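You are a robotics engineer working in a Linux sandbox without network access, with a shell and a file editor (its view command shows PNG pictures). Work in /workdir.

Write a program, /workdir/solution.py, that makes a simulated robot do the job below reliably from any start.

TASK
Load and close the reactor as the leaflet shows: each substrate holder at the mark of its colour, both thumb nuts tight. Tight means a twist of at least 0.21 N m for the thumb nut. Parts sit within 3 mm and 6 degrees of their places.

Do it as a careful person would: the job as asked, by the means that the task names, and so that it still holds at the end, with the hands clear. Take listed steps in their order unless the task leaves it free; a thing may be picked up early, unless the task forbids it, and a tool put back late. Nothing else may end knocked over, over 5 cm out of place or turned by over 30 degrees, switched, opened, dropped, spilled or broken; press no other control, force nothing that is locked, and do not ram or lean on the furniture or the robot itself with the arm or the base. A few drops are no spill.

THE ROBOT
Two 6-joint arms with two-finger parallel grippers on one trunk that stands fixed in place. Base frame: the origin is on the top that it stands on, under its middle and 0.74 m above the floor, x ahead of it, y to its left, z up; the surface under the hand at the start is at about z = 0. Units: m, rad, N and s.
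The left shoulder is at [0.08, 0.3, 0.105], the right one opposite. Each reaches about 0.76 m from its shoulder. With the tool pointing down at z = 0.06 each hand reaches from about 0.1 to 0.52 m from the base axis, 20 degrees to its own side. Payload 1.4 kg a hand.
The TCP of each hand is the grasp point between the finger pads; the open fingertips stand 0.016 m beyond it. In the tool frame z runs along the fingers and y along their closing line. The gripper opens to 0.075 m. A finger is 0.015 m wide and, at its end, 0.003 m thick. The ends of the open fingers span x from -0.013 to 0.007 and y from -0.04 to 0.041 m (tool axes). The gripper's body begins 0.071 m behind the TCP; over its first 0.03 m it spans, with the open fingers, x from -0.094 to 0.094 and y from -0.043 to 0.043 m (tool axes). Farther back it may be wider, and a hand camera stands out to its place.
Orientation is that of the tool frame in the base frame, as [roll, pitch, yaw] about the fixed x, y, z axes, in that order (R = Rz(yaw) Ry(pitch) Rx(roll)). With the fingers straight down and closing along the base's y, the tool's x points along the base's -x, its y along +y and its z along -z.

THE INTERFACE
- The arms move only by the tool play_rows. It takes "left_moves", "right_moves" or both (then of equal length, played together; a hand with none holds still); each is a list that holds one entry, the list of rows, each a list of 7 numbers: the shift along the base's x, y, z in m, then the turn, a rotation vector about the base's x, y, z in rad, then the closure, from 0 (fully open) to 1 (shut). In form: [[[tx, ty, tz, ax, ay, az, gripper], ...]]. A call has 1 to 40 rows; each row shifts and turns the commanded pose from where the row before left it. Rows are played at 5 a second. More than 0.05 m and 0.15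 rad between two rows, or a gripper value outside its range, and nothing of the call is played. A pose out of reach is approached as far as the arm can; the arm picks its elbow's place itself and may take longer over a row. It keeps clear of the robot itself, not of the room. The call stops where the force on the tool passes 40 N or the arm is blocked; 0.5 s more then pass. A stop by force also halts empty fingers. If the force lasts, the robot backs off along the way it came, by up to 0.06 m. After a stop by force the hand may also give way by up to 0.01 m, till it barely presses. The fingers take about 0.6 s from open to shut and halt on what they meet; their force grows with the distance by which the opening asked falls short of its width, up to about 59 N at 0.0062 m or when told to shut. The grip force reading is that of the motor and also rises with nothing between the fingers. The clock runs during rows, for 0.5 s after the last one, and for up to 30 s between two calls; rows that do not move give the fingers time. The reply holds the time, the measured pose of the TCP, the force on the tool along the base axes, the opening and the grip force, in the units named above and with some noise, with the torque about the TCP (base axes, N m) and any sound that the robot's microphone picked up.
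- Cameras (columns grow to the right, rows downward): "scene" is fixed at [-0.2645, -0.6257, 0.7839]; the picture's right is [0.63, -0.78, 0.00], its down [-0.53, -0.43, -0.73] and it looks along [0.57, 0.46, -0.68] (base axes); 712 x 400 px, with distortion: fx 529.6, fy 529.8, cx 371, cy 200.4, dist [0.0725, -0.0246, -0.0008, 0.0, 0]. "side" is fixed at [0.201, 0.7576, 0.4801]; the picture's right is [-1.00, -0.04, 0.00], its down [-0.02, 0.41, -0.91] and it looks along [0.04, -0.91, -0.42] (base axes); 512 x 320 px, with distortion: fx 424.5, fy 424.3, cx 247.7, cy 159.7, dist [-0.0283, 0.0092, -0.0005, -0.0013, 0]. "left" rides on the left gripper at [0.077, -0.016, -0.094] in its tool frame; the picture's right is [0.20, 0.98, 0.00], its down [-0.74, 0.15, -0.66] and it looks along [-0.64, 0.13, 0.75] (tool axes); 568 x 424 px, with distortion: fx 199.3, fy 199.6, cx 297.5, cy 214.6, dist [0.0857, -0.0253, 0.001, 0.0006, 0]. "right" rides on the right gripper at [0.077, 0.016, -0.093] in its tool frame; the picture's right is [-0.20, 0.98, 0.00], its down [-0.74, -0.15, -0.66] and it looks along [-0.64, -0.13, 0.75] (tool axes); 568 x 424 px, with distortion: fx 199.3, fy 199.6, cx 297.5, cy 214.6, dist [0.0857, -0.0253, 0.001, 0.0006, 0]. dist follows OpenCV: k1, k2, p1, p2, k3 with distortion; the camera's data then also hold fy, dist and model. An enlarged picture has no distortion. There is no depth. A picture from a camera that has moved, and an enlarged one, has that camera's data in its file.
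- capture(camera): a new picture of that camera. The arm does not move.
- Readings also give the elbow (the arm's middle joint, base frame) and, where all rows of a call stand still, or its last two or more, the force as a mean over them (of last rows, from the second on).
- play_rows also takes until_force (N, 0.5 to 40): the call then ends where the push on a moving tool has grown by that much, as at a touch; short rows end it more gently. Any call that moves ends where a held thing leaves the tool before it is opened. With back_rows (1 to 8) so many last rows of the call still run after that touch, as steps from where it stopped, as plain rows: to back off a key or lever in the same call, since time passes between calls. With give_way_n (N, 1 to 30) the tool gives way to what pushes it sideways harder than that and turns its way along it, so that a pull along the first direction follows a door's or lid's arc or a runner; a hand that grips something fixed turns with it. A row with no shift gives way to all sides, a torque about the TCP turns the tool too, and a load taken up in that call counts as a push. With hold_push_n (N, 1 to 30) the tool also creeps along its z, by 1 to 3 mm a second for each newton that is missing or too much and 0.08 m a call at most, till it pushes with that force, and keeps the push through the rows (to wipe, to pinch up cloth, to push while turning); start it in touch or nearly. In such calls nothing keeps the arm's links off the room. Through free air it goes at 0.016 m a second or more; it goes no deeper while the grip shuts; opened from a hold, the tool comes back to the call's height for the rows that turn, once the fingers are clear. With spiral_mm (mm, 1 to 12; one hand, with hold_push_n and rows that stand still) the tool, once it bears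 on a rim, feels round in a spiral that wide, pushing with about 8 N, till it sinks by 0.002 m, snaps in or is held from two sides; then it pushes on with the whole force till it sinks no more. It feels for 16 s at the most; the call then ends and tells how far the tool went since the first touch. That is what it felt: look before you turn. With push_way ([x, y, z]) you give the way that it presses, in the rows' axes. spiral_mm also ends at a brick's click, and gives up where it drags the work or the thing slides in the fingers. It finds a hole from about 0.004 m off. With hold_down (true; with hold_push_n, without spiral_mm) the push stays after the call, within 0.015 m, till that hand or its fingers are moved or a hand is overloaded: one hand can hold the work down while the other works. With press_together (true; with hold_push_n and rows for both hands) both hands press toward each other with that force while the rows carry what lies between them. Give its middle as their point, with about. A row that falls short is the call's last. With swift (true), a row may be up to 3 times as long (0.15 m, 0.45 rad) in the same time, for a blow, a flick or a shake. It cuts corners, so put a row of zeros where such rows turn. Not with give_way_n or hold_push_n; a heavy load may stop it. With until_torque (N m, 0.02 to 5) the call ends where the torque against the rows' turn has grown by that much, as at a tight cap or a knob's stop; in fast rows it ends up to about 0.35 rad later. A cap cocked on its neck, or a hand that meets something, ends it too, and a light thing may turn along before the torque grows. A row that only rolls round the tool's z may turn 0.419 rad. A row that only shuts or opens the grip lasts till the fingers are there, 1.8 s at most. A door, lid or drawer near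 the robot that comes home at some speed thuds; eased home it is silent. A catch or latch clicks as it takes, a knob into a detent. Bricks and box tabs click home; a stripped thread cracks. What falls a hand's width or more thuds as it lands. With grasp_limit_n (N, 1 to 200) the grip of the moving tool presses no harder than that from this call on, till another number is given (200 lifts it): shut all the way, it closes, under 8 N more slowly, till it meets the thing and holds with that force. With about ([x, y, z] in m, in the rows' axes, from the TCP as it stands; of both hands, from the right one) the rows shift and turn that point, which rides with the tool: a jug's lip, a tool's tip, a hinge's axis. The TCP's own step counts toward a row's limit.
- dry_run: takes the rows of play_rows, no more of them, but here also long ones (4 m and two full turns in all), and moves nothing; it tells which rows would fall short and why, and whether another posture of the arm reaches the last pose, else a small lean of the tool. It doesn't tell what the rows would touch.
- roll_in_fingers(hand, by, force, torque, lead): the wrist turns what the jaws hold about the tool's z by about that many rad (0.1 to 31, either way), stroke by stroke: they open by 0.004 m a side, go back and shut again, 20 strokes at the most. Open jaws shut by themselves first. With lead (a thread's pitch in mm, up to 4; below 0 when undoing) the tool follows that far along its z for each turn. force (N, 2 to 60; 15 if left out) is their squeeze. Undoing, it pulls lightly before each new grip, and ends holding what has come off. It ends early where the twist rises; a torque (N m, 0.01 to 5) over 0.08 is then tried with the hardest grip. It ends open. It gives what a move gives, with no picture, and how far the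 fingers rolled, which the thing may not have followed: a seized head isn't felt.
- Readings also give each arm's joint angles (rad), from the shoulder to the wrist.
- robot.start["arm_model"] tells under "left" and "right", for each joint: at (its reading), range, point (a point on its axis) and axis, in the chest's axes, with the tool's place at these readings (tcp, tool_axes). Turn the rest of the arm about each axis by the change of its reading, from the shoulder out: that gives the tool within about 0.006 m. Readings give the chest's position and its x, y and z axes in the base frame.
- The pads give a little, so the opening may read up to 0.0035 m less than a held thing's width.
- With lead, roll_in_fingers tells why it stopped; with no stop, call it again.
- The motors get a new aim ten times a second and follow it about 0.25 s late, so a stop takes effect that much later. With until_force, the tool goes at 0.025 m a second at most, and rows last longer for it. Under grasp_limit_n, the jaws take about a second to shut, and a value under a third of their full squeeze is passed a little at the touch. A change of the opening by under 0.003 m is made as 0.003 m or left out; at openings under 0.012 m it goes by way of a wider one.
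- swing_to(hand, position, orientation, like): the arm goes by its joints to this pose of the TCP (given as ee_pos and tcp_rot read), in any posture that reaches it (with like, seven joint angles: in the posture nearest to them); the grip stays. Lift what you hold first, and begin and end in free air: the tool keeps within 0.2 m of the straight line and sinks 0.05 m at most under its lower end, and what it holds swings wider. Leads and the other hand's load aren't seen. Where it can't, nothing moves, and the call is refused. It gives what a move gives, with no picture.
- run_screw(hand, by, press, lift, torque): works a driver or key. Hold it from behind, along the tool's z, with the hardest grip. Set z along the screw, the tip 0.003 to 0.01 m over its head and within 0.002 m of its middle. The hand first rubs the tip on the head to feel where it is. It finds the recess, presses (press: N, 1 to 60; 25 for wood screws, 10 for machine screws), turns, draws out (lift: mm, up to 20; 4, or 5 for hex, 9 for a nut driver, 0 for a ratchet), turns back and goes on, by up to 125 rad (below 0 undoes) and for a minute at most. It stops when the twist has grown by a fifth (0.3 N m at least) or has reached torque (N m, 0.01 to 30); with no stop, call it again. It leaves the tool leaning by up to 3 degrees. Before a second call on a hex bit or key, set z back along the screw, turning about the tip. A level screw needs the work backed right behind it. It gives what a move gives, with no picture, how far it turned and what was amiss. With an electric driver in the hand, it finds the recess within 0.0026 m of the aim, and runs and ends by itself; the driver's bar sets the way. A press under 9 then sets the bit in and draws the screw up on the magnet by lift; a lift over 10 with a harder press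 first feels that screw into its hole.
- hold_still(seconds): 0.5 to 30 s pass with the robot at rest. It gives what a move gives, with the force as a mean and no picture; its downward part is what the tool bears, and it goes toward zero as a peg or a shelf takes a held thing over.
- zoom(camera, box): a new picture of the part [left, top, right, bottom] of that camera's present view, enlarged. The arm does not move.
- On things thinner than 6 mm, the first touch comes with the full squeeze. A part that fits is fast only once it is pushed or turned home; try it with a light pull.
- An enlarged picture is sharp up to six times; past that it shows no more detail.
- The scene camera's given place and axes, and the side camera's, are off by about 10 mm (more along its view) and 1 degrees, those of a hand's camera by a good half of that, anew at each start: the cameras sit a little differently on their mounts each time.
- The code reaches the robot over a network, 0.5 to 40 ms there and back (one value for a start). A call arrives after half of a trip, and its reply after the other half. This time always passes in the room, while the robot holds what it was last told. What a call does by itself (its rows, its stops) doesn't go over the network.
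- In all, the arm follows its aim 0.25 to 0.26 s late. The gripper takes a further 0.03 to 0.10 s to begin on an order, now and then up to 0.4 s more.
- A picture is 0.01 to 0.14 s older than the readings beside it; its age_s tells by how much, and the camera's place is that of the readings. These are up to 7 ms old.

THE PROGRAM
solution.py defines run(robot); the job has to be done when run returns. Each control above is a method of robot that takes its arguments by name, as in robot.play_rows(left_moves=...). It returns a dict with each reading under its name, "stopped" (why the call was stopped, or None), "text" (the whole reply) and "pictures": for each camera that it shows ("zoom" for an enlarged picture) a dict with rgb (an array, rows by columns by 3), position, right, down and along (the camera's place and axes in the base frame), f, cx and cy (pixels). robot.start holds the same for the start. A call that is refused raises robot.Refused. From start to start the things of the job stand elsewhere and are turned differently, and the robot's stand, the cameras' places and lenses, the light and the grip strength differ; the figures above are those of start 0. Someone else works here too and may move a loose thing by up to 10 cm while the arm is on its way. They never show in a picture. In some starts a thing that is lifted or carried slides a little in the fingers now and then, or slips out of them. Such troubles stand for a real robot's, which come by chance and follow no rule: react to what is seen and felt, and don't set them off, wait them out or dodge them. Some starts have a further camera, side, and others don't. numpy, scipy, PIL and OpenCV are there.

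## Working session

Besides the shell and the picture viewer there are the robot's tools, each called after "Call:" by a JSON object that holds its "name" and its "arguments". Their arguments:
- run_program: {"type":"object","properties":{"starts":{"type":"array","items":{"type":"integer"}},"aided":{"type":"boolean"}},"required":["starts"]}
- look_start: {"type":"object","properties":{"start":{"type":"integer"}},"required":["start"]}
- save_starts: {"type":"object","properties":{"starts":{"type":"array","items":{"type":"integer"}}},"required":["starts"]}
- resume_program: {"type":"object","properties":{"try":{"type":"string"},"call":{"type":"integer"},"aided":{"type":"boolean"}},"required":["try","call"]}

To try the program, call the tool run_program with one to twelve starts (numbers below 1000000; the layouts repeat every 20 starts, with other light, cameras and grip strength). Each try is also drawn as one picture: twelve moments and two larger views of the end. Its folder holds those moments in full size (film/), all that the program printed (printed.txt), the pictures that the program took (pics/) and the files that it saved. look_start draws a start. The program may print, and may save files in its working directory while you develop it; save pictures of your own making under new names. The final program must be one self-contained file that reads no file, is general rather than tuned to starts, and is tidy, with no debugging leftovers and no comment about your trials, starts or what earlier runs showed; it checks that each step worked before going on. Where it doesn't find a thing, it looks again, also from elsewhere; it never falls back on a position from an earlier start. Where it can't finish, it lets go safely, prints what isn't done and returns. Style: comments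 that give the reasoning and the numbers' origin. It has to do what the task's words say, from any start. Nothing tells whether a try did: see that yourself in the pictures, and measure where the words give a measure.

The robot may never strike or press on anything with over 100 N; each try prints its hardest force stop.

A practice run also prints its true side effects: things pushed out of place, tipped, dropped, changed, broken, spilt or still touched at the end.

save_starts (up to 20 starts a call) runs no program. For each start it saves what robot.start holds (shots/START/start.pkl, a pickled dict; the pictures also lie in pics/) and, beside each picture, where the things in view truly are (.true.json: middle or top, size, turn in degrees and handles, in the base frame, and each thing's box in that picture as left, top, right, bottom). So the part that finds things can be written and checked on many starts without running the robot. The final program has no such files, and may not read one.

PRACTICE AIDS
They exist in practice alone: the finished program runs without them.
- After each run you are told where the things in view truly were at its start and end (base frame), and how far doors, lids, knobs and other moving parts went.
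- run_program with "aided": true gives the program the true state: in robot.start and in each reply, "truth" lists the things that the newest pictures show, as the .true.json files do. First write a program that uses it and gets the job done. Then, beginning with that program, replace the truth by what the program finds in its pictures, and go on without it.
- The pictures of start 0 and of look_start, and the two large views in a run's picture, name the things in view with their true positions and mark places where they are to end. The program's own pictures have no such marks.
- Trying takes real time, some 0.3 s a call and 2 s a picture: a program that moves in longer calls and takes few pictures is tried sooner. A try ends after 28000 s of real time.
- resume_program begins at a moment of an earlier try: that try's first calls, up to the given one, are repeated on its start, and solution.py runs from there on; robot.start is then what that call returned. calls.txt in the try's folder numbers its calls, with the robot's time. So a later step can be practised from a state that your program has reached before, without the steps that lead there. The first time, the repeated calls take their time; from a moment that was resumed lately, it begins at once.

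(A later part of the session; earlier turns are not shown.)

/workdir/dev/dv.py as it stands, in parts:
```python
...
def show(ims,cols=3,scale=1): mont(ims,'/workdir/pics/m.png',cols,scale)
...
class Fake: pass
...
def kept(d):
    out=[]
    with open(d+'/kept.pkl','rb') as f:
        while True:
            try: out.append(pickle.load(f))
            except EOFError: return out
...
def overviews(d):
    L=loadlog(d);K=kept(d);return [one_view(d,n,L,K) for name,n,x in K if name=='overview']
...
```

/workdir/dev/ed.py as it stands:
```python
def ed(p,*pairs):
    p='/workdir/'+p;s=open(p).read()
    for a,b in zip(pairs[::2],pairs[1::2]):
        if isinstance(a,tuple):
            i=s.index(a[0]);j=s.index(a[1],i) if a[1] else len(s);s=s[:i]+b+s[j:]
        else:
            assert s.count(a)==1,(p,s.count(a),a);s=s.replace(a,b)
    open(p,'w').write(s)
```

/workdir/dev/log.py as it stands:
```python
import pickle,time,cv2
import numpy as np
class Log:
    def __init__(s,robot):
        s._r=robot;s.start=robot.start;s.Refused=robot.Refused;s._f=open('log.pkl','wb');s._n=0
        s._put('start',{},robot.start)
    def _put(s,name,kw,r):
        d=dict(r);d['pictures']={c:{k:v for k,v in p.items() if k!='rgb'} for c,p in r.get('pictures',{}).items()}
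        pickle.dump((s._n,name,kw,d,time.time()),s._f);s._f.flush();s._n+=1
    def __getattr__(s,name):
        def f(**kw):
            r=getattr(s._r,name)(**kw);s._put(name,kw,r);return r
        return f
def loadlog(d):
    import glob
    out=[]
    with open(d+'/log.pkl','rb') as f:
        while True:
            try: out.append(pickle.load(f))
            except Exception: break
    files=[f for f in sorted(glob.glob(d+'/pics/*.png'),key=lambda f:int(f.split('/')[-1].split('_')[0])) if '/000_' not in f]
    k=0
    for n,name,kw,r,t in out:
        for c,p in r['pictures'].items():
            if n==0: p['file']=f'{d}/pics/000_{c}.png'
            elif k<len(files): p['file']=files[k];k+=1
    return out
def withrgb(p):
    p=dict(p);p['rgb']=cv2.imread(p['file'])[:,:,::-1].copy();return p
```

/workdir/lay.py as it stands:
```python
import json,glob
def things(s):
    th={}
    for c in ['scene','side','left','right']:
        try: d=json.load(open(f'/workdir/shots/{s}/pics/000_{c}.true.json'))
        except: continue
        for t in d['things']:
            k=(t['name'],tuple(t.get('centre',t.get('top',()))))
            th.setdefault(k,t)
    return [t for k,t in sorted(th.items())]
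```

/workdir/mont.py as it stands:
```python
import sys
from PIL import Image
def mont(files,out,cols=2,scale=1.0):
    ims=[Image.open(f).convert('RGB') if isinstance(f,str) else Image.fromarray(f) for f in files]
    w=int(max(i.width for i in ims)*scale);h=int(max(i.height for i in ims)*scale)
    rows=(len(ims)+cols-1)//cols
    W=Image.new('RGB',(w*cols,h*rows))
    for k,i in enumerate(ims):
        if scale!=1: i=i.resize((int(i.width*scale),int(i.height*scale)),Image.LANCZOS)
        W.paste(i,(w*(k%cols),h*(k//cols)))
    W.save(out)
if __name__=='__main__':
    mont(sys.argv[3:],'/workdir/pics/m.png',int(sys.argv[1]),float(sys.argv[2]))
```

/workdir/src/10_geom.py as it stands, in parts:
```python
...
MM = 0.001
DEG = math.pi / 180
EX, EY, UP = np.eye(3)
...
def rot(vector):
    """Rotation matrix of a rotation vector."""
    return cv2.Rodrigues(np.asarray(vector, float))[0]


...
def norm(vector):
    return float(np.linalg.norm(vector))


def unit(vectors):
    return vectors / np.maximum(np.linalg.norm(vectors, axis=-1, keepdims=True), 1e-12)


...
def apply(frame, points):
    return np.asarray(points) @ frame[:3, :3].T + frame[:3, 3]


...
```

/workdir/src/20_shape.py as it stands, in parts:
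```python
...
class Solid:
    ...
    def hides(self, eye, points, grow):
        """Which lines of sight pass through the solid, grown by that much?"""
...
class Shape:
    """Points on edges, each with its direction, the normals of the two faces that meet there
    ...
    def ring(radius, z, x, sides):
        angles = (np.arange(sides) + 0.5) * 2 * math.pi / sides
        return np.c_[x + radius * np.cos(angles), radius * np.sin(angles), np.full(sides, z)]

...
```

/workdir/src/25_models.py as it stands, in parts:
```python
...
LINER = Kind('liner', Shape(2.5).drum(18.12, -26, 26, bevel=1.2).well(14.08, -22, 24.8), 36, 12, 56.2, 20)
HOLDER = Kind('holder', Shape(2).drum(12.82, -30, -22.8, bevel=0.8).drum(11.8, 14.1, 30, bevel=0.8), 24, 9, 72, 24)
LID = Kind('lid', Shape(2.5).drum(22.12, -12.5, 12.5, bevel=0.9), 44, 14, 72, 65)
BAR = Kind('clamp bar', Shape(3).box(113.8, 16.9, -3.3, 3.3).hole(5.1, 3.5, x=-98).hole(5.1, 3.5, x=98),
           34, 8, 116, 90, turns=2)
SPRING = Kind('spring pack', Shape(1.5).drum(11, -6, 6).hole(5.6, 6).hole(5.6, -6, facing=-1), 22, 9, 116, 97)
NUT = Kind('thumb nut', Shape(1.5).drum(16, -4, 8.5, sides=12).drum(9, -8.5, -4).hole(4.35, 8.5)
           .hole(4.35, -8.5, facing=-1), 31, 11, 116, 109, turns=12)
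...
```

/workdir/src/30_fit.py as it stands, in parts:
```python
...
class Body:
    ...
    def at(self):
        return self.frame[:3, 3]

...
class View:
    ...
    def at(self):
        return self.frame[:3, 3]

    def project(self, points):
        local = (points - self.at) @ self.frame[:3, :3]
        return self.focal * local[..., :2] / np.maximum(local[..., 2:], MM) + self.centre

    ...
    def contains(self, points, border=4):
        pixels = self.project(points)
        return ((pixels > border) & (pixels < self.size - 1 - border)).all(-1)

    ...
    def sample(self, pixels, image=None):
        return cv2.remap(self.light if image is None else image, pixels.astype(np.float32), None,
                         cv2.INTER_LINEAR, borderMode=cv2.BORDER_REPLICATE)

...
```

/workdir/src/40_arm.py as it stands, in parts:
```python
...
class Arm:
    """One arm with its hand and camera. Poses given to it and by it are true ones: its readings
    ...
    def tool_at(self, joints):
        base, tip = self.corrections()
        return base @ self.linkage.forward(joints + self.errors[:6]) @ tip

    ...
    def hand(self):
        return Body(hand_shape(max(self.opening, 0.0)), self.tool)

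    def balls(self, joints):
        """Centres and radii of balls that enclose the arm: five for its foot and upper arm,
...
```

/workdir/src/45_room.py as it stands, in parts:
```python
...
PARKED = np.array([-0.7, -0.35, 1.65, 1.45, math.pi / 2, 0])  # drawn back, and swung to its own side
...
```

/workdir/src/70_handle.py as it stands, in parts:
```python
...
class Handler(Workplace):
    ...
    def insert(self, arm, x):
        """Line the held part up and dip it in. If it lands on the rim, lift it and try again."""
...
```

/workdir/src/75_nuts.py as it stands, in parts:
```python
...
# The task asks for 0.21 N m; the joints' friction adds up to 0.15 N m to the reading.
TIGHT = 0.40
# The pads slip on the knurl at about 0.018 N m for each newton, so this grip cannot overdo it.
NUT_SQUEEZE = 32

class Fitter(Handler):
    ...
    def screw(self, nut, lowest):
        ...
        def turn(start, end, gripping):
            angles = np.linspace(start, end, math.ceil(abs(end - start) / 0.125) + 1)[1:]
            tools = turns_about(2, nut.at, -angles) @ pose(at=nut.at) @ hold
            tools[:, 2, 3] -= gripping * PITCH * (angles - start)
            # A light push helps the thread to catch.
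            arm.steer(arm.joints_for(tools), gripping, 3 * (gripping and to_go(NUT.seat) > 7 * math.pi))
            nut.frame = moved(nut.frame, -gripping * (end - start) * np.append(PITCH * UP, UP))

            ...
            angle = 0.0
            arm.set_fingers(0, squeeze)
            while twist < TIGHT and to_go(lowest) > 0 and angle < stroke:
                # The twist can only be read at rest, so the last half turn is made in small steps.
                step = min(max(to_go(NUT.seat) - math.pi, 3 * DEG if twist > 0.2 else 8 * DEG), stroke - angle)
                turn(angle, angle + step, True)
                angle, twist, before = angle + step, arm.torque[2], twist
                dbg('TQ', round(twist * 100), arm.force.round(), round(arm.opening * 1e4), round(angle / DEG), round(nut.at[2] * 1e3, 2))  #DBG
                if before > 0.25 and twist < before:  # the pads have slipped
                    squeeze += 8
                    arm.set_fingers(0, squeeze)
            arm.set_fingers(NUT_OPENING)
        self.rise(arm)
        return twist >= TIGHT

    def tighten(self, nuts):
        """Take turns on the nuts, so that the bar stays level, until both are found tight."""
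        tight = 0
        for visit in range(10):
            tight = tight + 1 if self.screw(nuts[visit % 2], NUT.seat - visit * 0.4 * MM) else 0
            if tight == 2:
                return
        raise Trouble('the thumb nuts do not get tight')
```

Call:
{"name": "resume_program", "arguments": {"try": "023_start12", "call": 610, "aided": true}}

```text
start 12: the program ran to its end; ended at 1519 s after 279 calls; force stops 0; side effects: none; picture: runs/027_start12/film.png
truly, at the start (base frame, m): reactor block middle [0.318, -0.089, 0.058], turned -107.0 degrees; white liner middle [0.383, 0.269, 0.034], turned -88.0 degrees; blue substrate holder middle [0.252, 0.201, 0.038], turned -44.0 degrees; liner lid middle [0.308, 0.266, 0.021], turned -88.0 degrees; white liner middle [0.419, 0.206, 0.034], turned 178.0 degrees; orange substrate holder middle [0.206, 0.141, 0.038], turned -107.0 degrees; liner lid middle [0.311, 0.193, 0.021], turned -88.0 degrees; white liner middle [0.389, 0.123, 0.034], turned -88.0 degrees; green substrate holder middle [0.22, 0.281, 0.038], turned -147.0 degrees; liner lid middle [0.297, 0.12, 0.021], turned 2.0 degrees; clamp bar middle [0.367, -0.429, 0.024], turned -89.0 degrees; disc spring pack middle [0.268, -0.269, 0.006], turned 128.0 degrees; disc spring pack middle [0.244, -0.378, 0.014], turned 9.0 degrees; thumb nut middle [0.321, -0.423, 0.017], turned 6.0 degrees; thumb nut middle [0.191, -0.429, 0.009], turned -66.0 degrees; reactor leaflet middle [0.573, -0.301, 0.133], turned -89.0 degrees
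truly, at the end (base frame, m): reactor block middle [0.317, -0.089, 0.058], turned -106.0 degrees; white liner middle [0.333, -0.035, 0.046], turned 17.0 degrees; liner lid middle [0.333, -0.035, 0.078], turned -170.0 degrees; white liner middle [0.317, -0.089, 0.046], turned 125.0 degrees; liner lid middle [0.317, -0.089, 0.077], turned 171.0 degrees; white liner middle [0.301, -0.143, 0.046], turned -99.0 degrees; liner lid middle [0.302, -0.143, 0.077], turned 43.0 degrees; clamp bar middle [0.318, -0.089, 0.093], turned 74.0 degrees; disc spring pack middle [0.345, 0.004, 0.103], turned -148.0 degrees; disc spring pack middle [0.29, -0.183, 0.103], turned -10.0 degrees; thumb nut middle [0.345, 0.005, 0.118], turned -107.0 degrees; thumb nut middle [0.29, -0.183, 0.117], turned 134.0 degrees; blue t-shirt middle [0.237, 0.473, 0.044], its own corners (two of the hem, then the upper outer ends) [[0.143, 0.464, 0.003], [0.247, 0.491, 0.002], [0.156, 0.344, 0.012], [0.168, 0.532, 0.001]], the middle of its top edge [0.347, 0.44, 0.005], 12% lying open; clamp board middle [0.317, -0.43, 0.01], turned -89.0 degrees; reactor leaflet middle [0.573, -0.301, 0.133], turned -89.0 degrees; liner board middle [0.311, 0.193, 0.004], turned -88.0 degrees
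```

```bash
cd /workdir; grep -E "TQ|KILL|DROP|ARC|REPLY|SCREWED|TRUTH|Error" runs/027_start12/dbg.txt | cut -d']' -f2- | cut -c1-190 | awk '/TQ/{printf "%s;", $0; next}{print}' | sed 's/ TQ//g; s/\.\]/]/g; s/\. / /g; s/  */ /g'
```

```text
 ARC left 160 10
 2 [-2 3 0] 307 160 122.3; 0 [-4 4 0] 293 160 121.8; 4 [ 1 -0 0] 311 160 121.2; 1 [-3 5 0] 291 160 120.7; 2 [-3 3 1] 309 160 120.1; 1 [-3 3 0] 291 160 119.6; 4 [-2 2 -2] 309 160 119; -3 [-1 2 -1] 293 160 118.5; 5 [-2 2 0] 311 95 118.1; 2 [-2 3 0] 311 103 118.1; 6 [ 1 -1 0] 311 111 118.1; 1 [ 1 -0 1] 311 119 118; -1 [-0 0 1] 311 127 118; 3 [-2 3 1] 311 135 118; 6 [ 1 -1 1] 311 143 118; 4 [ 0 -0 -0] 311 151 117.9; 8 [ 2 -4 2] 311 159 117.9; 10 [-4 3 -0] 311 160 117.9; 5 [-3 4 -1] 290 8 117.9; -1 [ 2 -2 2] 290 16 117.8; 8 [ 2 -4 3] 290 24 117.8; 9 [-4 3 1] 290 32 117.8; 7 [ 2 -3 4] 290 40 117.8; 3 [-4 4 -1] 290 48 117.7; 7 [ 3 -3 3] 290 56 117.7; 6 [-2 1 0] 290 64 117.7; 5 [ 1 -1 1] 290 72 117.7; 0 [-2 3 -1] 290 80 117.6; 5 [ 1 -2 3] 290 88 117.6; 2 [ 1 -1 2] 290 96 117.6; 11 [ 1 -0 1] 290 104 117.5; 8 [-1 2 0] 290 112 117.5; 6 [0 1 1] 290 120 117.5; SCREWED False
 TRUTH [('lock', 58, -106, 0), (' bar', 93, 74, 0), ('pack', 103, -148, 0), ('pack', 103, -10, 0), (' nut', 118, -64, 0), (' nut', 123, 35, 0)]
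 ARC right 245 5
 4 [0 0 2] 291 245 122; 12 [-1 0 3] 309 245 121.2; 1 [-1 0 1] 291 245 120.3; 1 [-1 -1 1] 309 245 119.5; 1 [1 1 0] 291 245 118.7; 12 [-1 3 1] 309 150 118.1; 5 [2 1 2] 309 158 118.1; 0 [1 0 2] 309 166 118.1; -2 [2 2 2] 309 174 118; 6 [4 2 3] 309 182 118; 1 [0 2 2] 309 190 118; -2 [1 3 1] 309 198 118; 2 [-0 -1 1] 308 206 117.9; 4 [1 1 3] 308 214 117.9; 2 [1 2 0] 307 222 117.9; -7 [0 1 1] 307 230 117.8; 1 [-0 0 -0] 307 238 117.8; 2 [-2 -0 1] 307 245 117.8; 5 [1 1 2] 305 8 117.8; 3 [-1 -1 1] 305 16 117.7; 5 [0 2 2] 305 24 117.7; 3 [-2 2 1] 305 32 117.7; 2 [-1 1 0] 305 40 117.7; 3 [-1 0 0] 305 48 117.6; 4 [-1 1 0] 304 56 117.6; 7 [-1 1 -0] 304 64 117.6; -1 [-0 2 1] 304 72 117.5; 4 [-4 1 0] 304 80 117.5; 9 [-2 1 -0] 302 88 117.5; 4 [2 2 1] 302 96 117.5; 5 [-1 1 -0] 302 104 117.4; 7 [-3 -1 0] 302 112 117.4; 9 [-0 0 0] 302 120 117.4; 6 [-1 1 -1] 302 128 117.3; 5 [2 2 2] 301 136 117.3; 7 [0 1 1] 301 144 117.3; 10 [1 1 2] 301 152 117.3; 11 [1 1 0] 300 160 117.2; 11 [0 0 1] 300 168 117.2; 7 [2 1 2] 300 176 117.2; 14 [2 2 2] 300 184 117.2; 14 [0 1 0] 300 192 117.1; 17 [1 1 2] 300 200 117.1; 30 [ 0 -1 2] 300 208 117.1; SCREWED False
 TRUTH [('lock', 58, -106, 0), (' bar', 93, 74, 0), ('pack', 103, -147, 0), ('pack', 103, -10, 0), (' nut', 118, -64, 0), (' nut', 117, 154, 0)]
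 ARC left 175 10
 19 [ 2 -3 2] 302 8 117.5; 26 [ 1 -3 1] 302 16 117.4; 23 [ 0 -1 -0] 302 19 117.4; 18 [ 0 -0 -2] 302 22 117.4; 17 [-2 3 0] 302 30 117.4; 16 [-2 3 -0] 302 38 117.3; 41 [-1 0 -0] 302 46 117.3; SCREWED True
 TRUTH [('lock', 58, -106, 0), (' bar', 93, 74, 0), ('pack', 103, -148, 0), ('pack', 103, -10, 0), (' nut', 118, -108, 0), (' nut', 117, 157, 0)]
 ARC right 245 5
 8 [ 2 0 -0] 302 8 117; 15 [ 1 -1 0] 293 16 117; 48 [ 1 -1 -0] 298 24 117; SCREWED True
 TRUTH [('lock', 58, -106, 0), (' bar', 93, 74, 0), ('pack', 103, -148, 0), ('pack', 103, -10, 0), (' nut', 118, -108, 0), (' nut', 117, 156, 0)]
 KILL
 ARC right 245 5
 -9 [ 1 -0 0] 0.0295 140; -12 [-2 -2 -1] 0.0291 137; TRUTH [('lock', 58, -106, 0), (' bar', 93, 74, 0), ('pack', 103, -148, 0), ('pack', 103, -10, 0), (' nut', 118, -108, 0), (' nut', 117, 157, 0)]
 16 [2 0 1] 0.029 136; 36 [-2 -0 0] 0.029 135; TRUTH [('lock', 58, -106, 0), (' bar', 93, 74, 0), ('pack', 103, -148, 0), ('pack', 103, -10, 0), (' nut', 118, -108, 0), (' nut', 117, 156, 0)]
 51 [-1 0 0] 0.0288 134; 58 [-1 -2 -0] 0.0288 132; TRUTH [('lock', 58, -106, 0), (' bar', 93, 74, 0), ('pack', 103, -148, 0), ('pack', 103, -10, 0), (' nut', 118, -108, 0), (' nut', 117, 155, 0)]
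 64 [-2 -0 -1] 0.0288 130; 68 [-2 -0 -2] 0.0288 127; TRUTH [('lock', 58, -106, 0), (' bar', 93, 74, 0), ('pack', 103, -148, 0), ('pack', 103, -10, 0), (' nut', 118, -108, 0), (' nut', 117, 151, 0)]
 67 [0 2 0] 0.0288 125; 70 [1 0 1] 0.0288 123; TRUTH [('lock', 58, -106, 0), (' bar', 93, 74, 0), ('pack', 103, -148, 0), ('pack', 103, -10, 0), (' nut', 118, -108, 0), (' nut', 117, 147, 0)]
 77 [-1 -0 -1] 0.029 121; 88 [-2 -0 -2] 0.029 119; TRUTH [('lock', 58, -106, 0), (' bar', 93, 74, 0), ('pack', 103, -148, 0), ('pack', 103, -10, 0), (' nut', 118, -108, 0), (' nut', 117, 143, 0)]
 86 [1 1 2] 0.029 116; 93 [-0 1 1] 0.029 114; TRUTH [('lock', 58, -106, 0), (' bar', 93, 74, 0), ('pack', 103, -148, 0), ('pack', 103, -10, 0), (' nut', 118, -108, 0), (' nut', 117, 139, 0)]
 94 [0 1 1] 0.0291 112; 93 [1 1 3] 0.0294 109; TRUTH [('lock', 58, -106, 0), (' bar', 93, 74, 0), ('pack', 103, -148, 0), ('pack', 103, -10, 0), (' nut', 118, -108, 0), (' nut', 117, 136, 0)]
 85 [2 1 1] 0.0298 106; 70 [1 1 1] 0.0301 103; TRUTH [('lock', 58, -106, 0), (' bar', 93, 74, 0), ('pack', 103, -148, 0), ('pack', 103, -10, 0), (' nut', 118, -107, 0), (' nut', 117, 135, 0)]
 70 [0 0 1] 0.0304 100; 63 [ 1 2 -1] 0.0307 97; TRUTH [('lock', 58, -106, 0), (' bar', 93, 74, 0), ('pack', 103, -148, 0), ('pack', 103, -10, 0), (' nut', 118, -107, 0), (' nut', 117, 134, 0)]
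 49 [2 2 2] 0.0308 94; 41 [-1 0 0] 0.0309 91; TRUTH [('lock', 58, -106, 0), (' bar', 93, 74, 0), ('pack', 103, -148, 0), ('pack', 103, -10, 0), (' nut', 118, -107, 0), (' nut', 117, 134, 0)]
 41 [ 0 -0 -0] 0.0309 88; 35 [-0 2 -2] 0.0308 85; TRUTH [('lock', 58, -106, 0), (' bar', 93, 74, 0), ('pack', 103, -148, 0), ('pack', 103, -10, 0), (' nut', 118, -107, 0), (' nut', 117, 134, 0)]
```

```bash
cd /workdir
python - <<'E'
import sys;sys.path.insert(0,'dev')
from ed import ed
ed('src/75_nuts.py',"TIGHT = 0.40","TIGHT = 0.48","NUT_SQUEEZE = 32","NUT_SQUEEZE = 38","if before > 0.25 and twist < before:","if before > 0.3 and twist < before - 0.08:","if tight == 2:","if tight == 3:")
E
cat dev/dv.py | sed -n 1,200p | grep -n "^def " ; sed -n '/^def draw/,/^def zooms/p;/^def overviews/,/^def /p;/^def world/,/^def /p' dev/dv.py | head -70
```

```text
8:def camframe(p):
10:def draw(view,bodies,others=(),up=1):
18:def show(ims,cols=3,scale=1): mont(ims,'/workdir/pics/m.png',cols,scale)
19:def zooms(d):
25:def shape_ba(mk,p,groups,reach=0.001,iters=4,prior=2.0):
50:def ba2(mk,p,prior,groups,reaches,lee=leeway(.01,.015)):
77:def replay(d):
87:def kept(d):
93:def views_of(d):
100:def one_view(d,n,L=None,K=None):
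105:def overviews(d):
108:def sights(d,ns,raw=True):
114:def world(d,idx=-1):
def draw(view,bodies,others=(),up=1):
    im=cv2.resize(view.rgb,None,fx=up,fy=up,interpolation=cv2.INTER_CUBIC)
    for b in bodies:
        P,_,w=b.edges_in(view,list(bodies)+list(others))
        for u,ww in zip(view.project(apply(b.frame,P)),w):
            u=(u+.5)*up-.5
            cv2.circle(im,(int(round(u[0]*16)),int(round(u[1]*16))),12,(255,0,0) if ww==1 else (255,255,0),-1,cv2.LINE_AA,4)
    return im
def show(ims,cols=3,scale=1): mont(ims,'/workdir/pics/m.png',cols,scale)
def zooms(d):
def overviews(d):
    L=loadlog(d);K=kept(d);return [one_view(d,n,L,K) for name,n,x in K if name=='overview']
KK={k.name:k for k in (LINER,HOLDER,LID,BAR,SPRING,NUT)}
def sights(d,ns,raw=True):
def world(d,idx=-1):
    S=[x for name,n,x in kept(d) if name=='state'][idx];rb=Fake();rb.start=loadlog(d)[0][3];w=Handler(rb)
    w.block=Body(BLOCK,S['block']);w.colours=S['colours'];w.G=S.get('G');w.heaps=S['heaps']
    w.boards=[Body(Shape(5).box(c[0]*1e3,c[1]*1e3,0,8),f) for c,f in S['boards']];w.parts=[Part(KK[k],f,c) for k,f,c in S['parts']]
    for a,x in zip(w.arms,S['arms']): a.__dict__.update(x);a.held=None if x['held'] is None else w.parts[x['held']]
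    return w
```

```bash
cd /workdir && sed -n '1,8p;87,104p' dev/dv.py; cat > dev/f1.py <<'E'
import sys;sys.path.insert(0,'/workdir/dev')
from dv import *
V=overviews('runs/021_start7');print([v.rgb.shape for v in V],[round(v.focal) for v in V],[v.at.round(2) for v in V])
show([v.rgb for v in V],4,0.62)
E
python dev/f1.py
```

```text
import sys,glob,pickle,time
sys.path.insert(0,'/workdir/dev');sys.path.insert(0,'/workdir')
for _f in sorted(glob.glob('/workdir/src/*.py')): exec(compile(open(_f).read(),_f,'exec'))
from log import loadlog,withrgb
from mont import mont
from lay import things
np.set_printoptions(precision=2,suppress=True,linewidth=200)
def camframe(p):
def kept(d):
    out=[]
    with open(d+'/kept.pkl','rb') as f:
        while True:
            try: out.append(pickle.load(f))
            except EOFError: return out
def views_of(d):
    """{call number: View} with the frames that the program gave them"""
    L=loadlog(d);out={}
    for name,n,x in kept(d):
        if name=='view':
            v=View(withrgb(L[n][3]['pictures']['zoom']),x[1]);v.hand=Body(hand_shape(max(x[3],0)),x[2]);v.name=x[0];out[n]=v
    return out
def one_view(d,n,L=None,K=None):
    L=L or loadlog(d)
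    for name,m,x in K or kept(d):
        if name=='view' and m==n:
            v=View(withrgb(L[n][3]['pictures']['zoom']),x[1]);v.hand=Body(hand_shape(max(x[3],0)),x[2]);v.name=x[0];return v
[(421, 568, 3), (421, 568, 3), (421, 568, 3), (421, 568, 3), (421, 568, 3), (421, 568, 3), (421, 568, 3), (421, 568, 3), (421, 568, 3), (421, 568, 3)] [395, 383, 391, 379, 366, 382, 376, 375, 379, 381] [array([0.28, 0.12, 0.37]), array([0.44, 0.11, 0.36]), array([0.43, 0.33, 0.37]), array([0.26, 0.33, 0.37]), array([ 0.26, -0.1 ,  0.37]), array([ 0.44, -0.11,  0.36]), array([ 0.42, -0.3 ,  0.35]), array([ 0.26, -0.3 ,  0.37]), array([ 0.26, -0.49,  0.36]), array([ 0.42, -0.5 ,  0.36])]
```

View /workdir/pics/m.png

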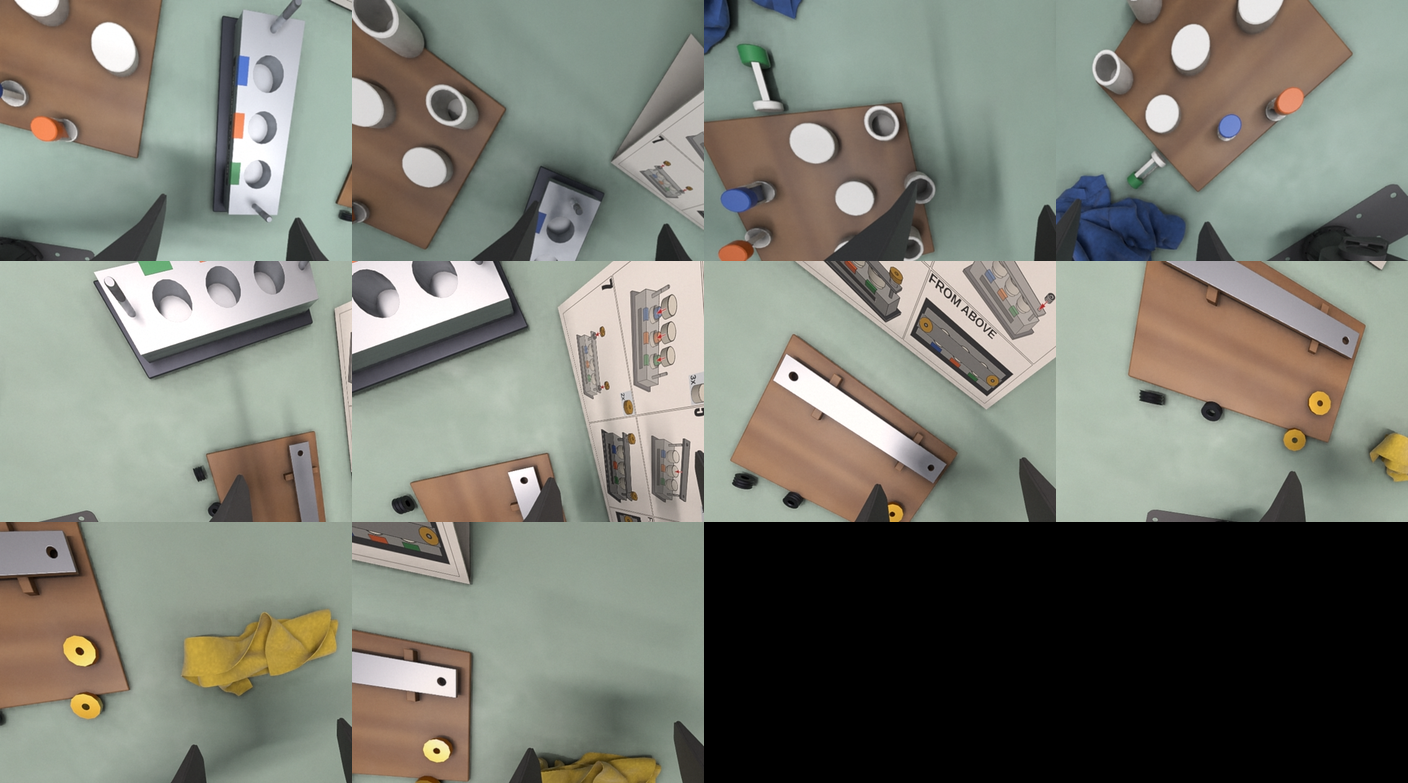

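```bash
cd /workdir && cat >> dev/dv.py <<'E'
NAMES={'white liner':LINER,'liner lid':LID,'clamp bar':BAR,'disc spring pack':SPRING,'thumb nut':NUT}
def truth_of(d):
    K=kept(d);T=[x for n,_,x in K if n=='truth'][0];G=[x for n,_,x in K if n=='gauge'][0];s=int(d.split('start')[-1])
    return [dict(t,at=apply(G,t['centre']),kind=NAMES.get(t['name'],HOLDER if 'holder' in t['name'] else None)) for t in T]
D21=[f'/workdir/runs/021_start{s}' for s in (1,2,4,6,7,10,12,13,16,17)]+[f'/workdir/runs/022_start{s}' for s in (9,14)]
E
cat > dev/f2.py <<'E'
import sys;sys.path.insert(0,'/workdir/dev')
from dv import *
import collections
im=np.full((700,900,3),255,np.uint8)
cols={'table':(0,160,0),'white liner':(120,120,120),'liner lid':(0,0,0),'clamp bar':(255,0,255),'disc spring pack':(0,200,200),'thumb nut':(220,200,0),'blue substrate holder':(0,0,255),'orange substrate holder':(255,80,0),'green substrate holder':(0,255,0),'liner board':(120,60,0),'clamp board':(160,90,30)}
S=collections.defaultdict(list)
for d in D21:
    T=truth_of(d);V=overviews(d);tab={}
    for nm in('left','right'):
        px=np.vstack([cv2.blur(v.rgb,(3,3)).reshape(-1,3)[::7] for v in V if v.name==nm]).astype(float)+4
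        c=np.log(px[:,[0,2]]/px[:,1:2]);g=(c[:,0]<-0.05)&(c[:,0]>-0.35)&(abs(c[:,1]+.08)<0.12);tab[nm]=np.median(px[g],0);print(d[-7:],nm,tab[nm],np.median(c[g],0),c[g].std(0),end=' | ')
    print()
    for v in V:
        b=cv2.blur(v.rgb,(3,3)).astype(np.float32)+4
        for t in T:
            if t['name'] not in cols or t['tilt']>5: continue
            k=t['kind'];r={LINER:16,LID:15,BAR:10,SPRING:8,NUT:10,HOLDER:7,None:70}[k]
            P=t['at']+Shape.ring(r*MM,k.half if k else 0,0,8)
            if k in(LINER,LID,NUT):
                e=unit((v.at-t['at'])*[1,1,0])
                if norm((v.at-t['at'])[:2])>0.1: P=np.vstack([P,t['at']+e*k.width/2])
            P=P[v.contains(P)&~v.hand.hides(v.at,P,0.003)]
            if len(P): S[t['name']]+=list(v.sample(v.project(P)[None],b)[0]/tab[v.name])
for n,x in S.items():
    x=np.array(x);c=np.log(x[:,[0,2]]/x[:,1:2]);print(n,np.percentile(c[:,0],[3,50,97]),np.percentile(c[:,1],[3,50,97]),np.percentile(x[:,1],[3,50,97]))
E
python dev/f2.py
```

```text
_start1 left [151. 175. 164.] [-0.14 -0.06] [0.02 0.01] | _start1 right [144. 175. 172.] [-0.2  -0.02] [0.05 0.02] | 
_start2 left [145. 162. 147.] [-0.11 -0.1 ] [0.01 0.01] | _start2 right [137. 155. 144.] [-0.13 -0.08] [0.02 0.01] | 
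_start4 left [116. 129. 118.] [-0.11 -0.09] [0.01 0.01] | _start4 right [135. 165. 163.] [-0.2  -0.01] [0.06 0.02] | 
_start6 left [162. 179. 161.] [-0.11 -0.11] [0.01 0.01] | _start6 right [150. 168. 149.] [-0.11 -0.12] [0.01 0.01] | 
_start7 left [142. 160. 150.] [-0.12 -0.06] [0.01 0.01] | _start7 right [160. 172. 159.] [-0.07 -0.08] [0.01 0.01] | 
start10 left [144. 167. 153.] [-0.15 -0.09] [0.02 0.02] | start10 right [146. 168. 157.] [-0.14 -0.07] [0.02 0.01] | 
start12 left [118. 135. 123.] [-0.14 -0.09] [0.02 0.02] | start12 right [151. 170. 152.] [-0.12 -0.11] [0.01 0.02] | 
start13 left [139. 162. 147.] [-0.15 -0.09] [0.02 0.02] | start13 right [131. 151. 139.] [-0.14 -0.08] [0.02 0.02] | 
start16 left [161. 187. 176.] [-0.15 -0.06] [0.02 0.01] | start16 right [140. 162. 152.] [-0.15 -0.07] [0.02 0.02] | 
start17 left [151. 168. 155.] [-0.1  -0.07] [0.01 0.01] | start17 right [152. 171. 162.] [-0.12 -0.05] [0.01 0.01] | 
_start9 left [144. 165. 155.] [-0.14 -0.06] [0.02 0.01] | _start9 right [152. 172. 160.] [-0.13 -0.07] [0.01 0.01] | 
start14 left [153. 180. 171.] [-0.16 -0.05] [0.02 0.02] | start14 right [129. 148. 139.] [-0.14 -0.06] [0.02 0.01] | 
blue substrate holder [-0.24 -0.13  0.  ] [0.41 0.53 0.62] [0.53 0.72 0.88]
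white liner [0.08 0.13 0.3 ] [-0.07  0.05  0.07] [0.49 0.98 1.47]
orange substrate holder [0.54 0.67 0.76] [-0.46 -0.29 -0.14] [0.59 0.8  0.97]
liner lid [0.12 0.13 0.2 ] [-0.02  0.06  0.08] [0.49 1.4  1.55]
liner board [-0.08  0.33  0.4 ] [-0.19 -0.09  0.45] [0.32 0.65 1.46]
green substrate holder [-0.5  -0.34 -0.11] [-0.35 -0.25 -0.16] [0.72 0.96 1.16]
clamp bar [0.08 0.1  0.15] [0.02 0.11 0.13] [0.72 0.99 1.57]
disc spring pack [0.02 0.09 0.25] [0.   0.17 0.2 ] [0.27 0.51 0.75]
clamp board [0.09 0.33 0.4 ] [-0.23 -0.12  0.12] [0.29 0.71 1.42]
thumb nut [0.12 0.33 0.45] [-0.96 -0.82  0.04] [0.36 1.1  1.6 ]
```

```bash
cd /workdir && cat > dev/f3.py <<'E'
import sys;sys.path.insert(0,'/workdir/dev')
from dv import *
TINTS={'table':(0,0),'board':(0.33,-0.11),'grey':(0.13,0.07),'dark':(0.09,0.2),'yellow':(0.33,-0.7),'blue':(-0.13,0.5),'orange':(0.67,-0.29),'green':(-0.34,-0.25)}
C=np.array([(255,255,255),(200,170,140),(120,120,120),(0,0,0),(230,210,0),(0,0,255),(255,80,0),(0,200,0)],np.uint8)
def tints(rgb):
    lv=np.log(cv2.blur(rgb,(3,3)).astype(np.float32)+4);ch=lv[...,[0,2]]-lv[...,1:2]
    t=np.array([-0.13,-0.07])
    for r in (0.11,0.06): t=np.median(ch[np.linalg.norm(ch-t,axis=-1)<r],0)
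    return np.linalg.norm((ch-t)[:,:,None]-np.array(list(TINTS.values())),axis=-1).argmin(-1),t
ims=[]
for s,ii in((1,(0,3,6,7)),(4,(2,6,7,8)),(17,(2,7)),(13,(3,7))):
    V=overviews(f'runs/021_start{s}')
    for i in ii: L,t=tints(V[i].rgb);print(t,end='');ims+=[V[i].rgb,C[L]]
show(ims,6,0.46)
E
python dev/f3.py
```

```text
[-0.14 -0.06][-0.15 -0.06][-0.2  -0.02][-0.2  -0.02][-0.11 -0.09][-0.21 -0.01][-0.21 -0.01][-0.21 -0.02][-0.1  -0.08][-0.12 -0.05][-0.16 -0.09][-0.14 -0.08]
```

View /workdir/pics/m.png

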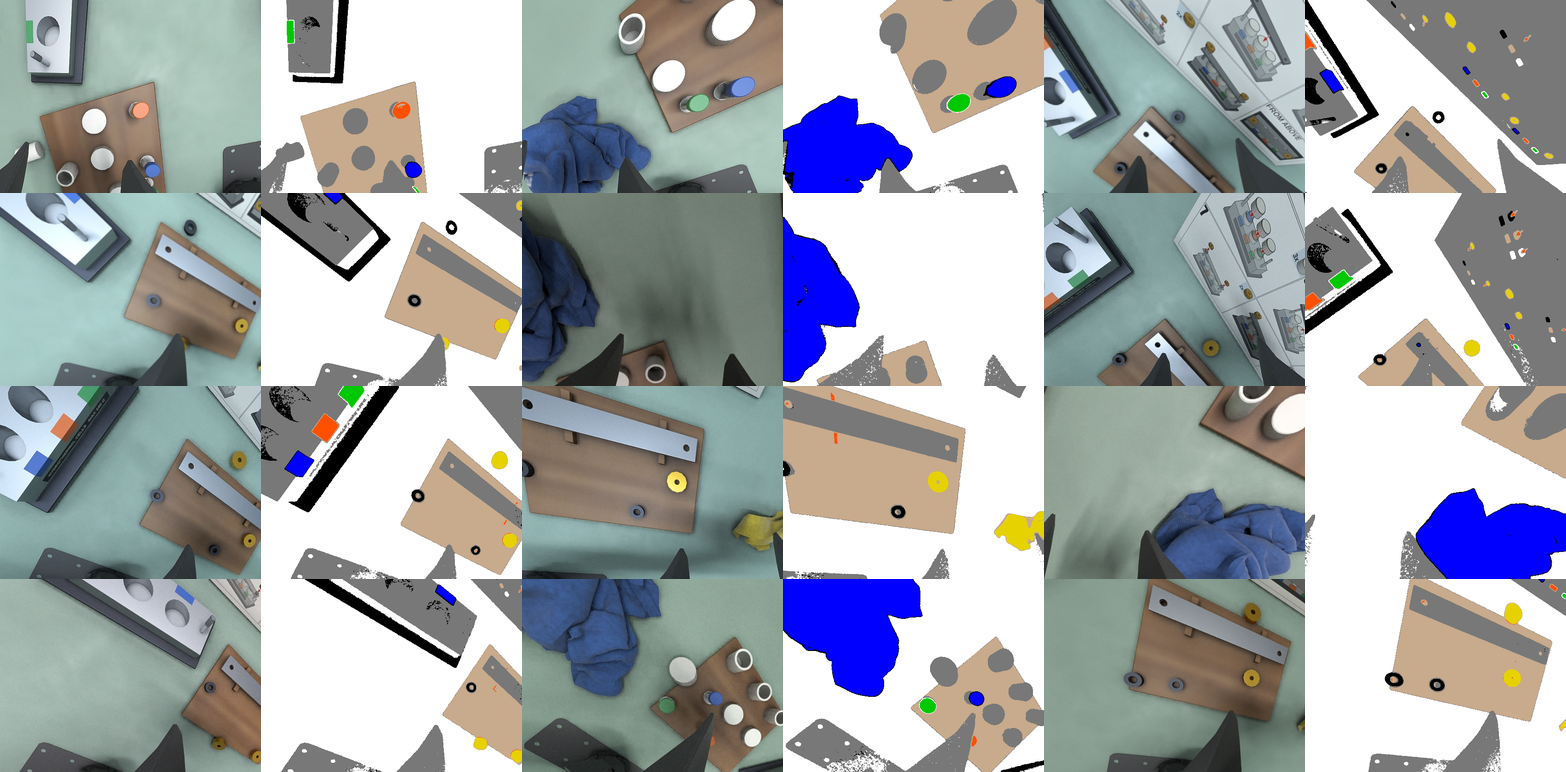

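```bash
cd /workdir && cat > dev/f4.py <<'E'
import sys;sys.path.insert(0,'/workdir/dev')
from dv import *
for s in range(20):
    T=things(s);T=T if isinstance(T,list) else list(T.values())
    o=[]
    for t in T:
        if 'leaf' in t['name']:
            c=np.array(t['centre']);h=np.array(t['size'])/2;R=rot(UP*t['yaw']*DEG)
            ends=[c+R@[k*h[0],0,h[2]] for k in(-1,1)];foot=min([c+R@[k*h[0],j*h[1],0] for k in(-1,1) for j in (-1,1)],key=lambda p:p[0]);o.append((t['size'],t['yaw'],min(ends,key=lambda p:p[0]).round(2),foot[:2].round(2)))
    print(s,o[0],{t['name'] for t in T}-set(NAMES)-{'reactor block','reactor leaflet','liner board','clamp board','blue substrate holder','green substrate holder','orange substrate holder'})
rb=Fake();rb.start=loadlog('runs/021_start7')[0][3];a=Arm(rb,'left');print(a.tool_at(PARKED)[:3,3],a.balls(PARKED)[0][9:].round(2))
E
python dev/f4.py
```

```text
Traceback (most recent call last):
  File "/workdir/dev/f4.py", line 10, in <module>
    print(s,o[0],{t['name'] for t in T}-set(NAMES)-{'reactor block','reactor leaflet','liner board','clamp board','blue substrate holder','green substrate holder','orange substrate holder'})
            ~^^^
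IndexError: list index out of range
```

```bash
cd /workdir && cat dev/lay.py | head -14; sed -i "s/    T=things(s);T=T if isinstance(T,list) else list(T.values())/    import json;T=[t for f in glob.glob(f'shots\/{s}\/**\/*.true.json',recursive=True) for t in (lambda j:j if isinstance(j,list) else j['things'])(json.load(open(f)))]/" dev/f4.py; python dev/f4.py
```

```text
cat: dev/lay.py: No such file or directory
Traceback (most recent call last):
  File "/workdir/dev/f4.py", line 10, in <module>
    print(s,o[0],{t['name'] for t in T}-set(NAMES)-{'reactor block','reactor leaflet','liner board','clamp board','blue substrate holder','green substrate holder','orange substrate holder'})
            ~^^^
IndexError: list index out of range
```

```bash
cd /workdir; cat lay.py | head -14; ls shots/0 shots/0/pics; python - <<'E'
import json,glob
for f in glob.glob('shots/0/pics/*.true.json'):
    j=json.load(open(f));j=j if isinstance(j,list) else j['things'];print(f,sorted({t['name'] for t in j}))
E
```

```text
import json,glob
def things(s):
    th={}
    for c in ['scene','side','left','right']:
        try: d=json.load(open(f'/workdir/shots/{s}/pics/000_{c}.true.json'))
        except: continue
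        for t in d['things']:
            k=(t['name'],tuple(t.get('centre',t.get('top',()))))
            th.setdefault(k,t)
    return [t for k,t in sorted(th.items())]
shots/0:
pics
start.pkl

shots/0/pics:
000_left.json
000_left.png
000_left.true.json
000_right.json
000_right.png
000_right.true.json
000_scene.json
000_scene.png
000_scene.true.json
000_side.json
000_side.png
000_side.true.json
shots/0/pics/000_side.true.json ['blue substrate holder', 'clamp bar', 'clamp board', 'disc spring pack', 'green substrate holder', 'liner lid', 'orange substrate holder', 'reactor block', 'thumb nut', 'white liner']
shots/0/pics/000_scene.true.json ['blue substrate holder', 'clamp bar', 'clamp board', 'disc spring pack', 'green substrate holder', 'liner lid', 'orange substrate holder', 'reactor block', 'thumb nut', 'white liner']
shots/0/pics/000_right.true.json ['blue substrate holder', 'clamp bar', 'clamp board', 'disc spring pack', 'green substrate holder', 'liner lid', 'orange substrate holder', 'reactor block', 'thumb nut', 'white liner']
shots/0/pics/000_left.true.json ['blue substrate holder', 'clamp bar', 'clamp board', 'disc spring pack', 'green substrate holder', 'liner lid', 'orange substrate holder', 'reactor block', 'thumb nut', 'white liner']
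```

```bash
cd /workdir
cat > dev/f4.py <<'E'
import sys;sys.path.insert(0,'/workdir/dev')
from dv import *
for d in D21:
    T=truth_of(d)
    for t in T:
        if 'leaf' in t['name']:
            c=np.array(t['centre']);h=np.array(t['size'])/2;R=rot(UP*t['yaw']*DEG)
            ends=[c+R@[k*h[0],0,h[2]] for k in(-1,1)];foot=min([c+R@[k*h[0],j*h[1],0] for k in(-1,1) for j in (-1,1)],key=lambda p:p[0]);print(d[-2:],t['size'],t['yaw'],min(ends,key=lambda p:p[0]).round(2),foot[:2].round(2))
print({t['name'] for t in T})
rb=Fake();rb.start=loadlog('runs/021_start7')[0][3];a=Arm(rb,'left');print(a.tool_at(PARKED)[:3,3],a.balls(PARKED)[0][9:].round(2).tolist())
E
python dev/f4.py
```

```text
t1 [0.42, 0.193, 0.265] -84.0 [ 0.54 -0.1   0.27] [ 0.44 -0.11]
t4 [0.42, 0.193, 0.265] -94.0 [ 0.54 -0.64  0.27] [ 0.44 -0.64]
t6 [0.42, 0.193, 0.265] -93.0 [ 0.55 -0.51  0.27] [ 0.45 -0.5 ]
t7 [0.42, 0.193, 0.265] -88.0 [0.59 0.02 0.27] [0.49 0.01]
12 [0.42, 0.193, 0.265] -89.0 [ 0.57 -0.09  0.27] [ 0.47 -0.09]
13 [0.42, 0.193, 0.265] -93.0 [ 0.54 -0.5   0.27] [ 0.44 -0.5 ]
16 [0.42, 0.193, 0.265] -85.0 [ 0.57 -0.15  0.27] [ 0.47 -0.15]
{'white liner', 'blue substrate holder', 'liner board', 'orange substrate holder', 'clamp bar', 'green substrate holder', 'yellow lens cloth', 'disc spring pack', 'liner lid', 'blue t-shirt', 'reactor block', 'thumb nut'}
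[0.21 0.43 0.24] [[0.23, 0.45, 0.43], [0.2, 0.41, 0.41], [0.21, 0.43, 0.36], [0.23, 0.44, 0.31], [0.22, 0.43, 0.25], [0.13, 0.34, 0.3]]
```

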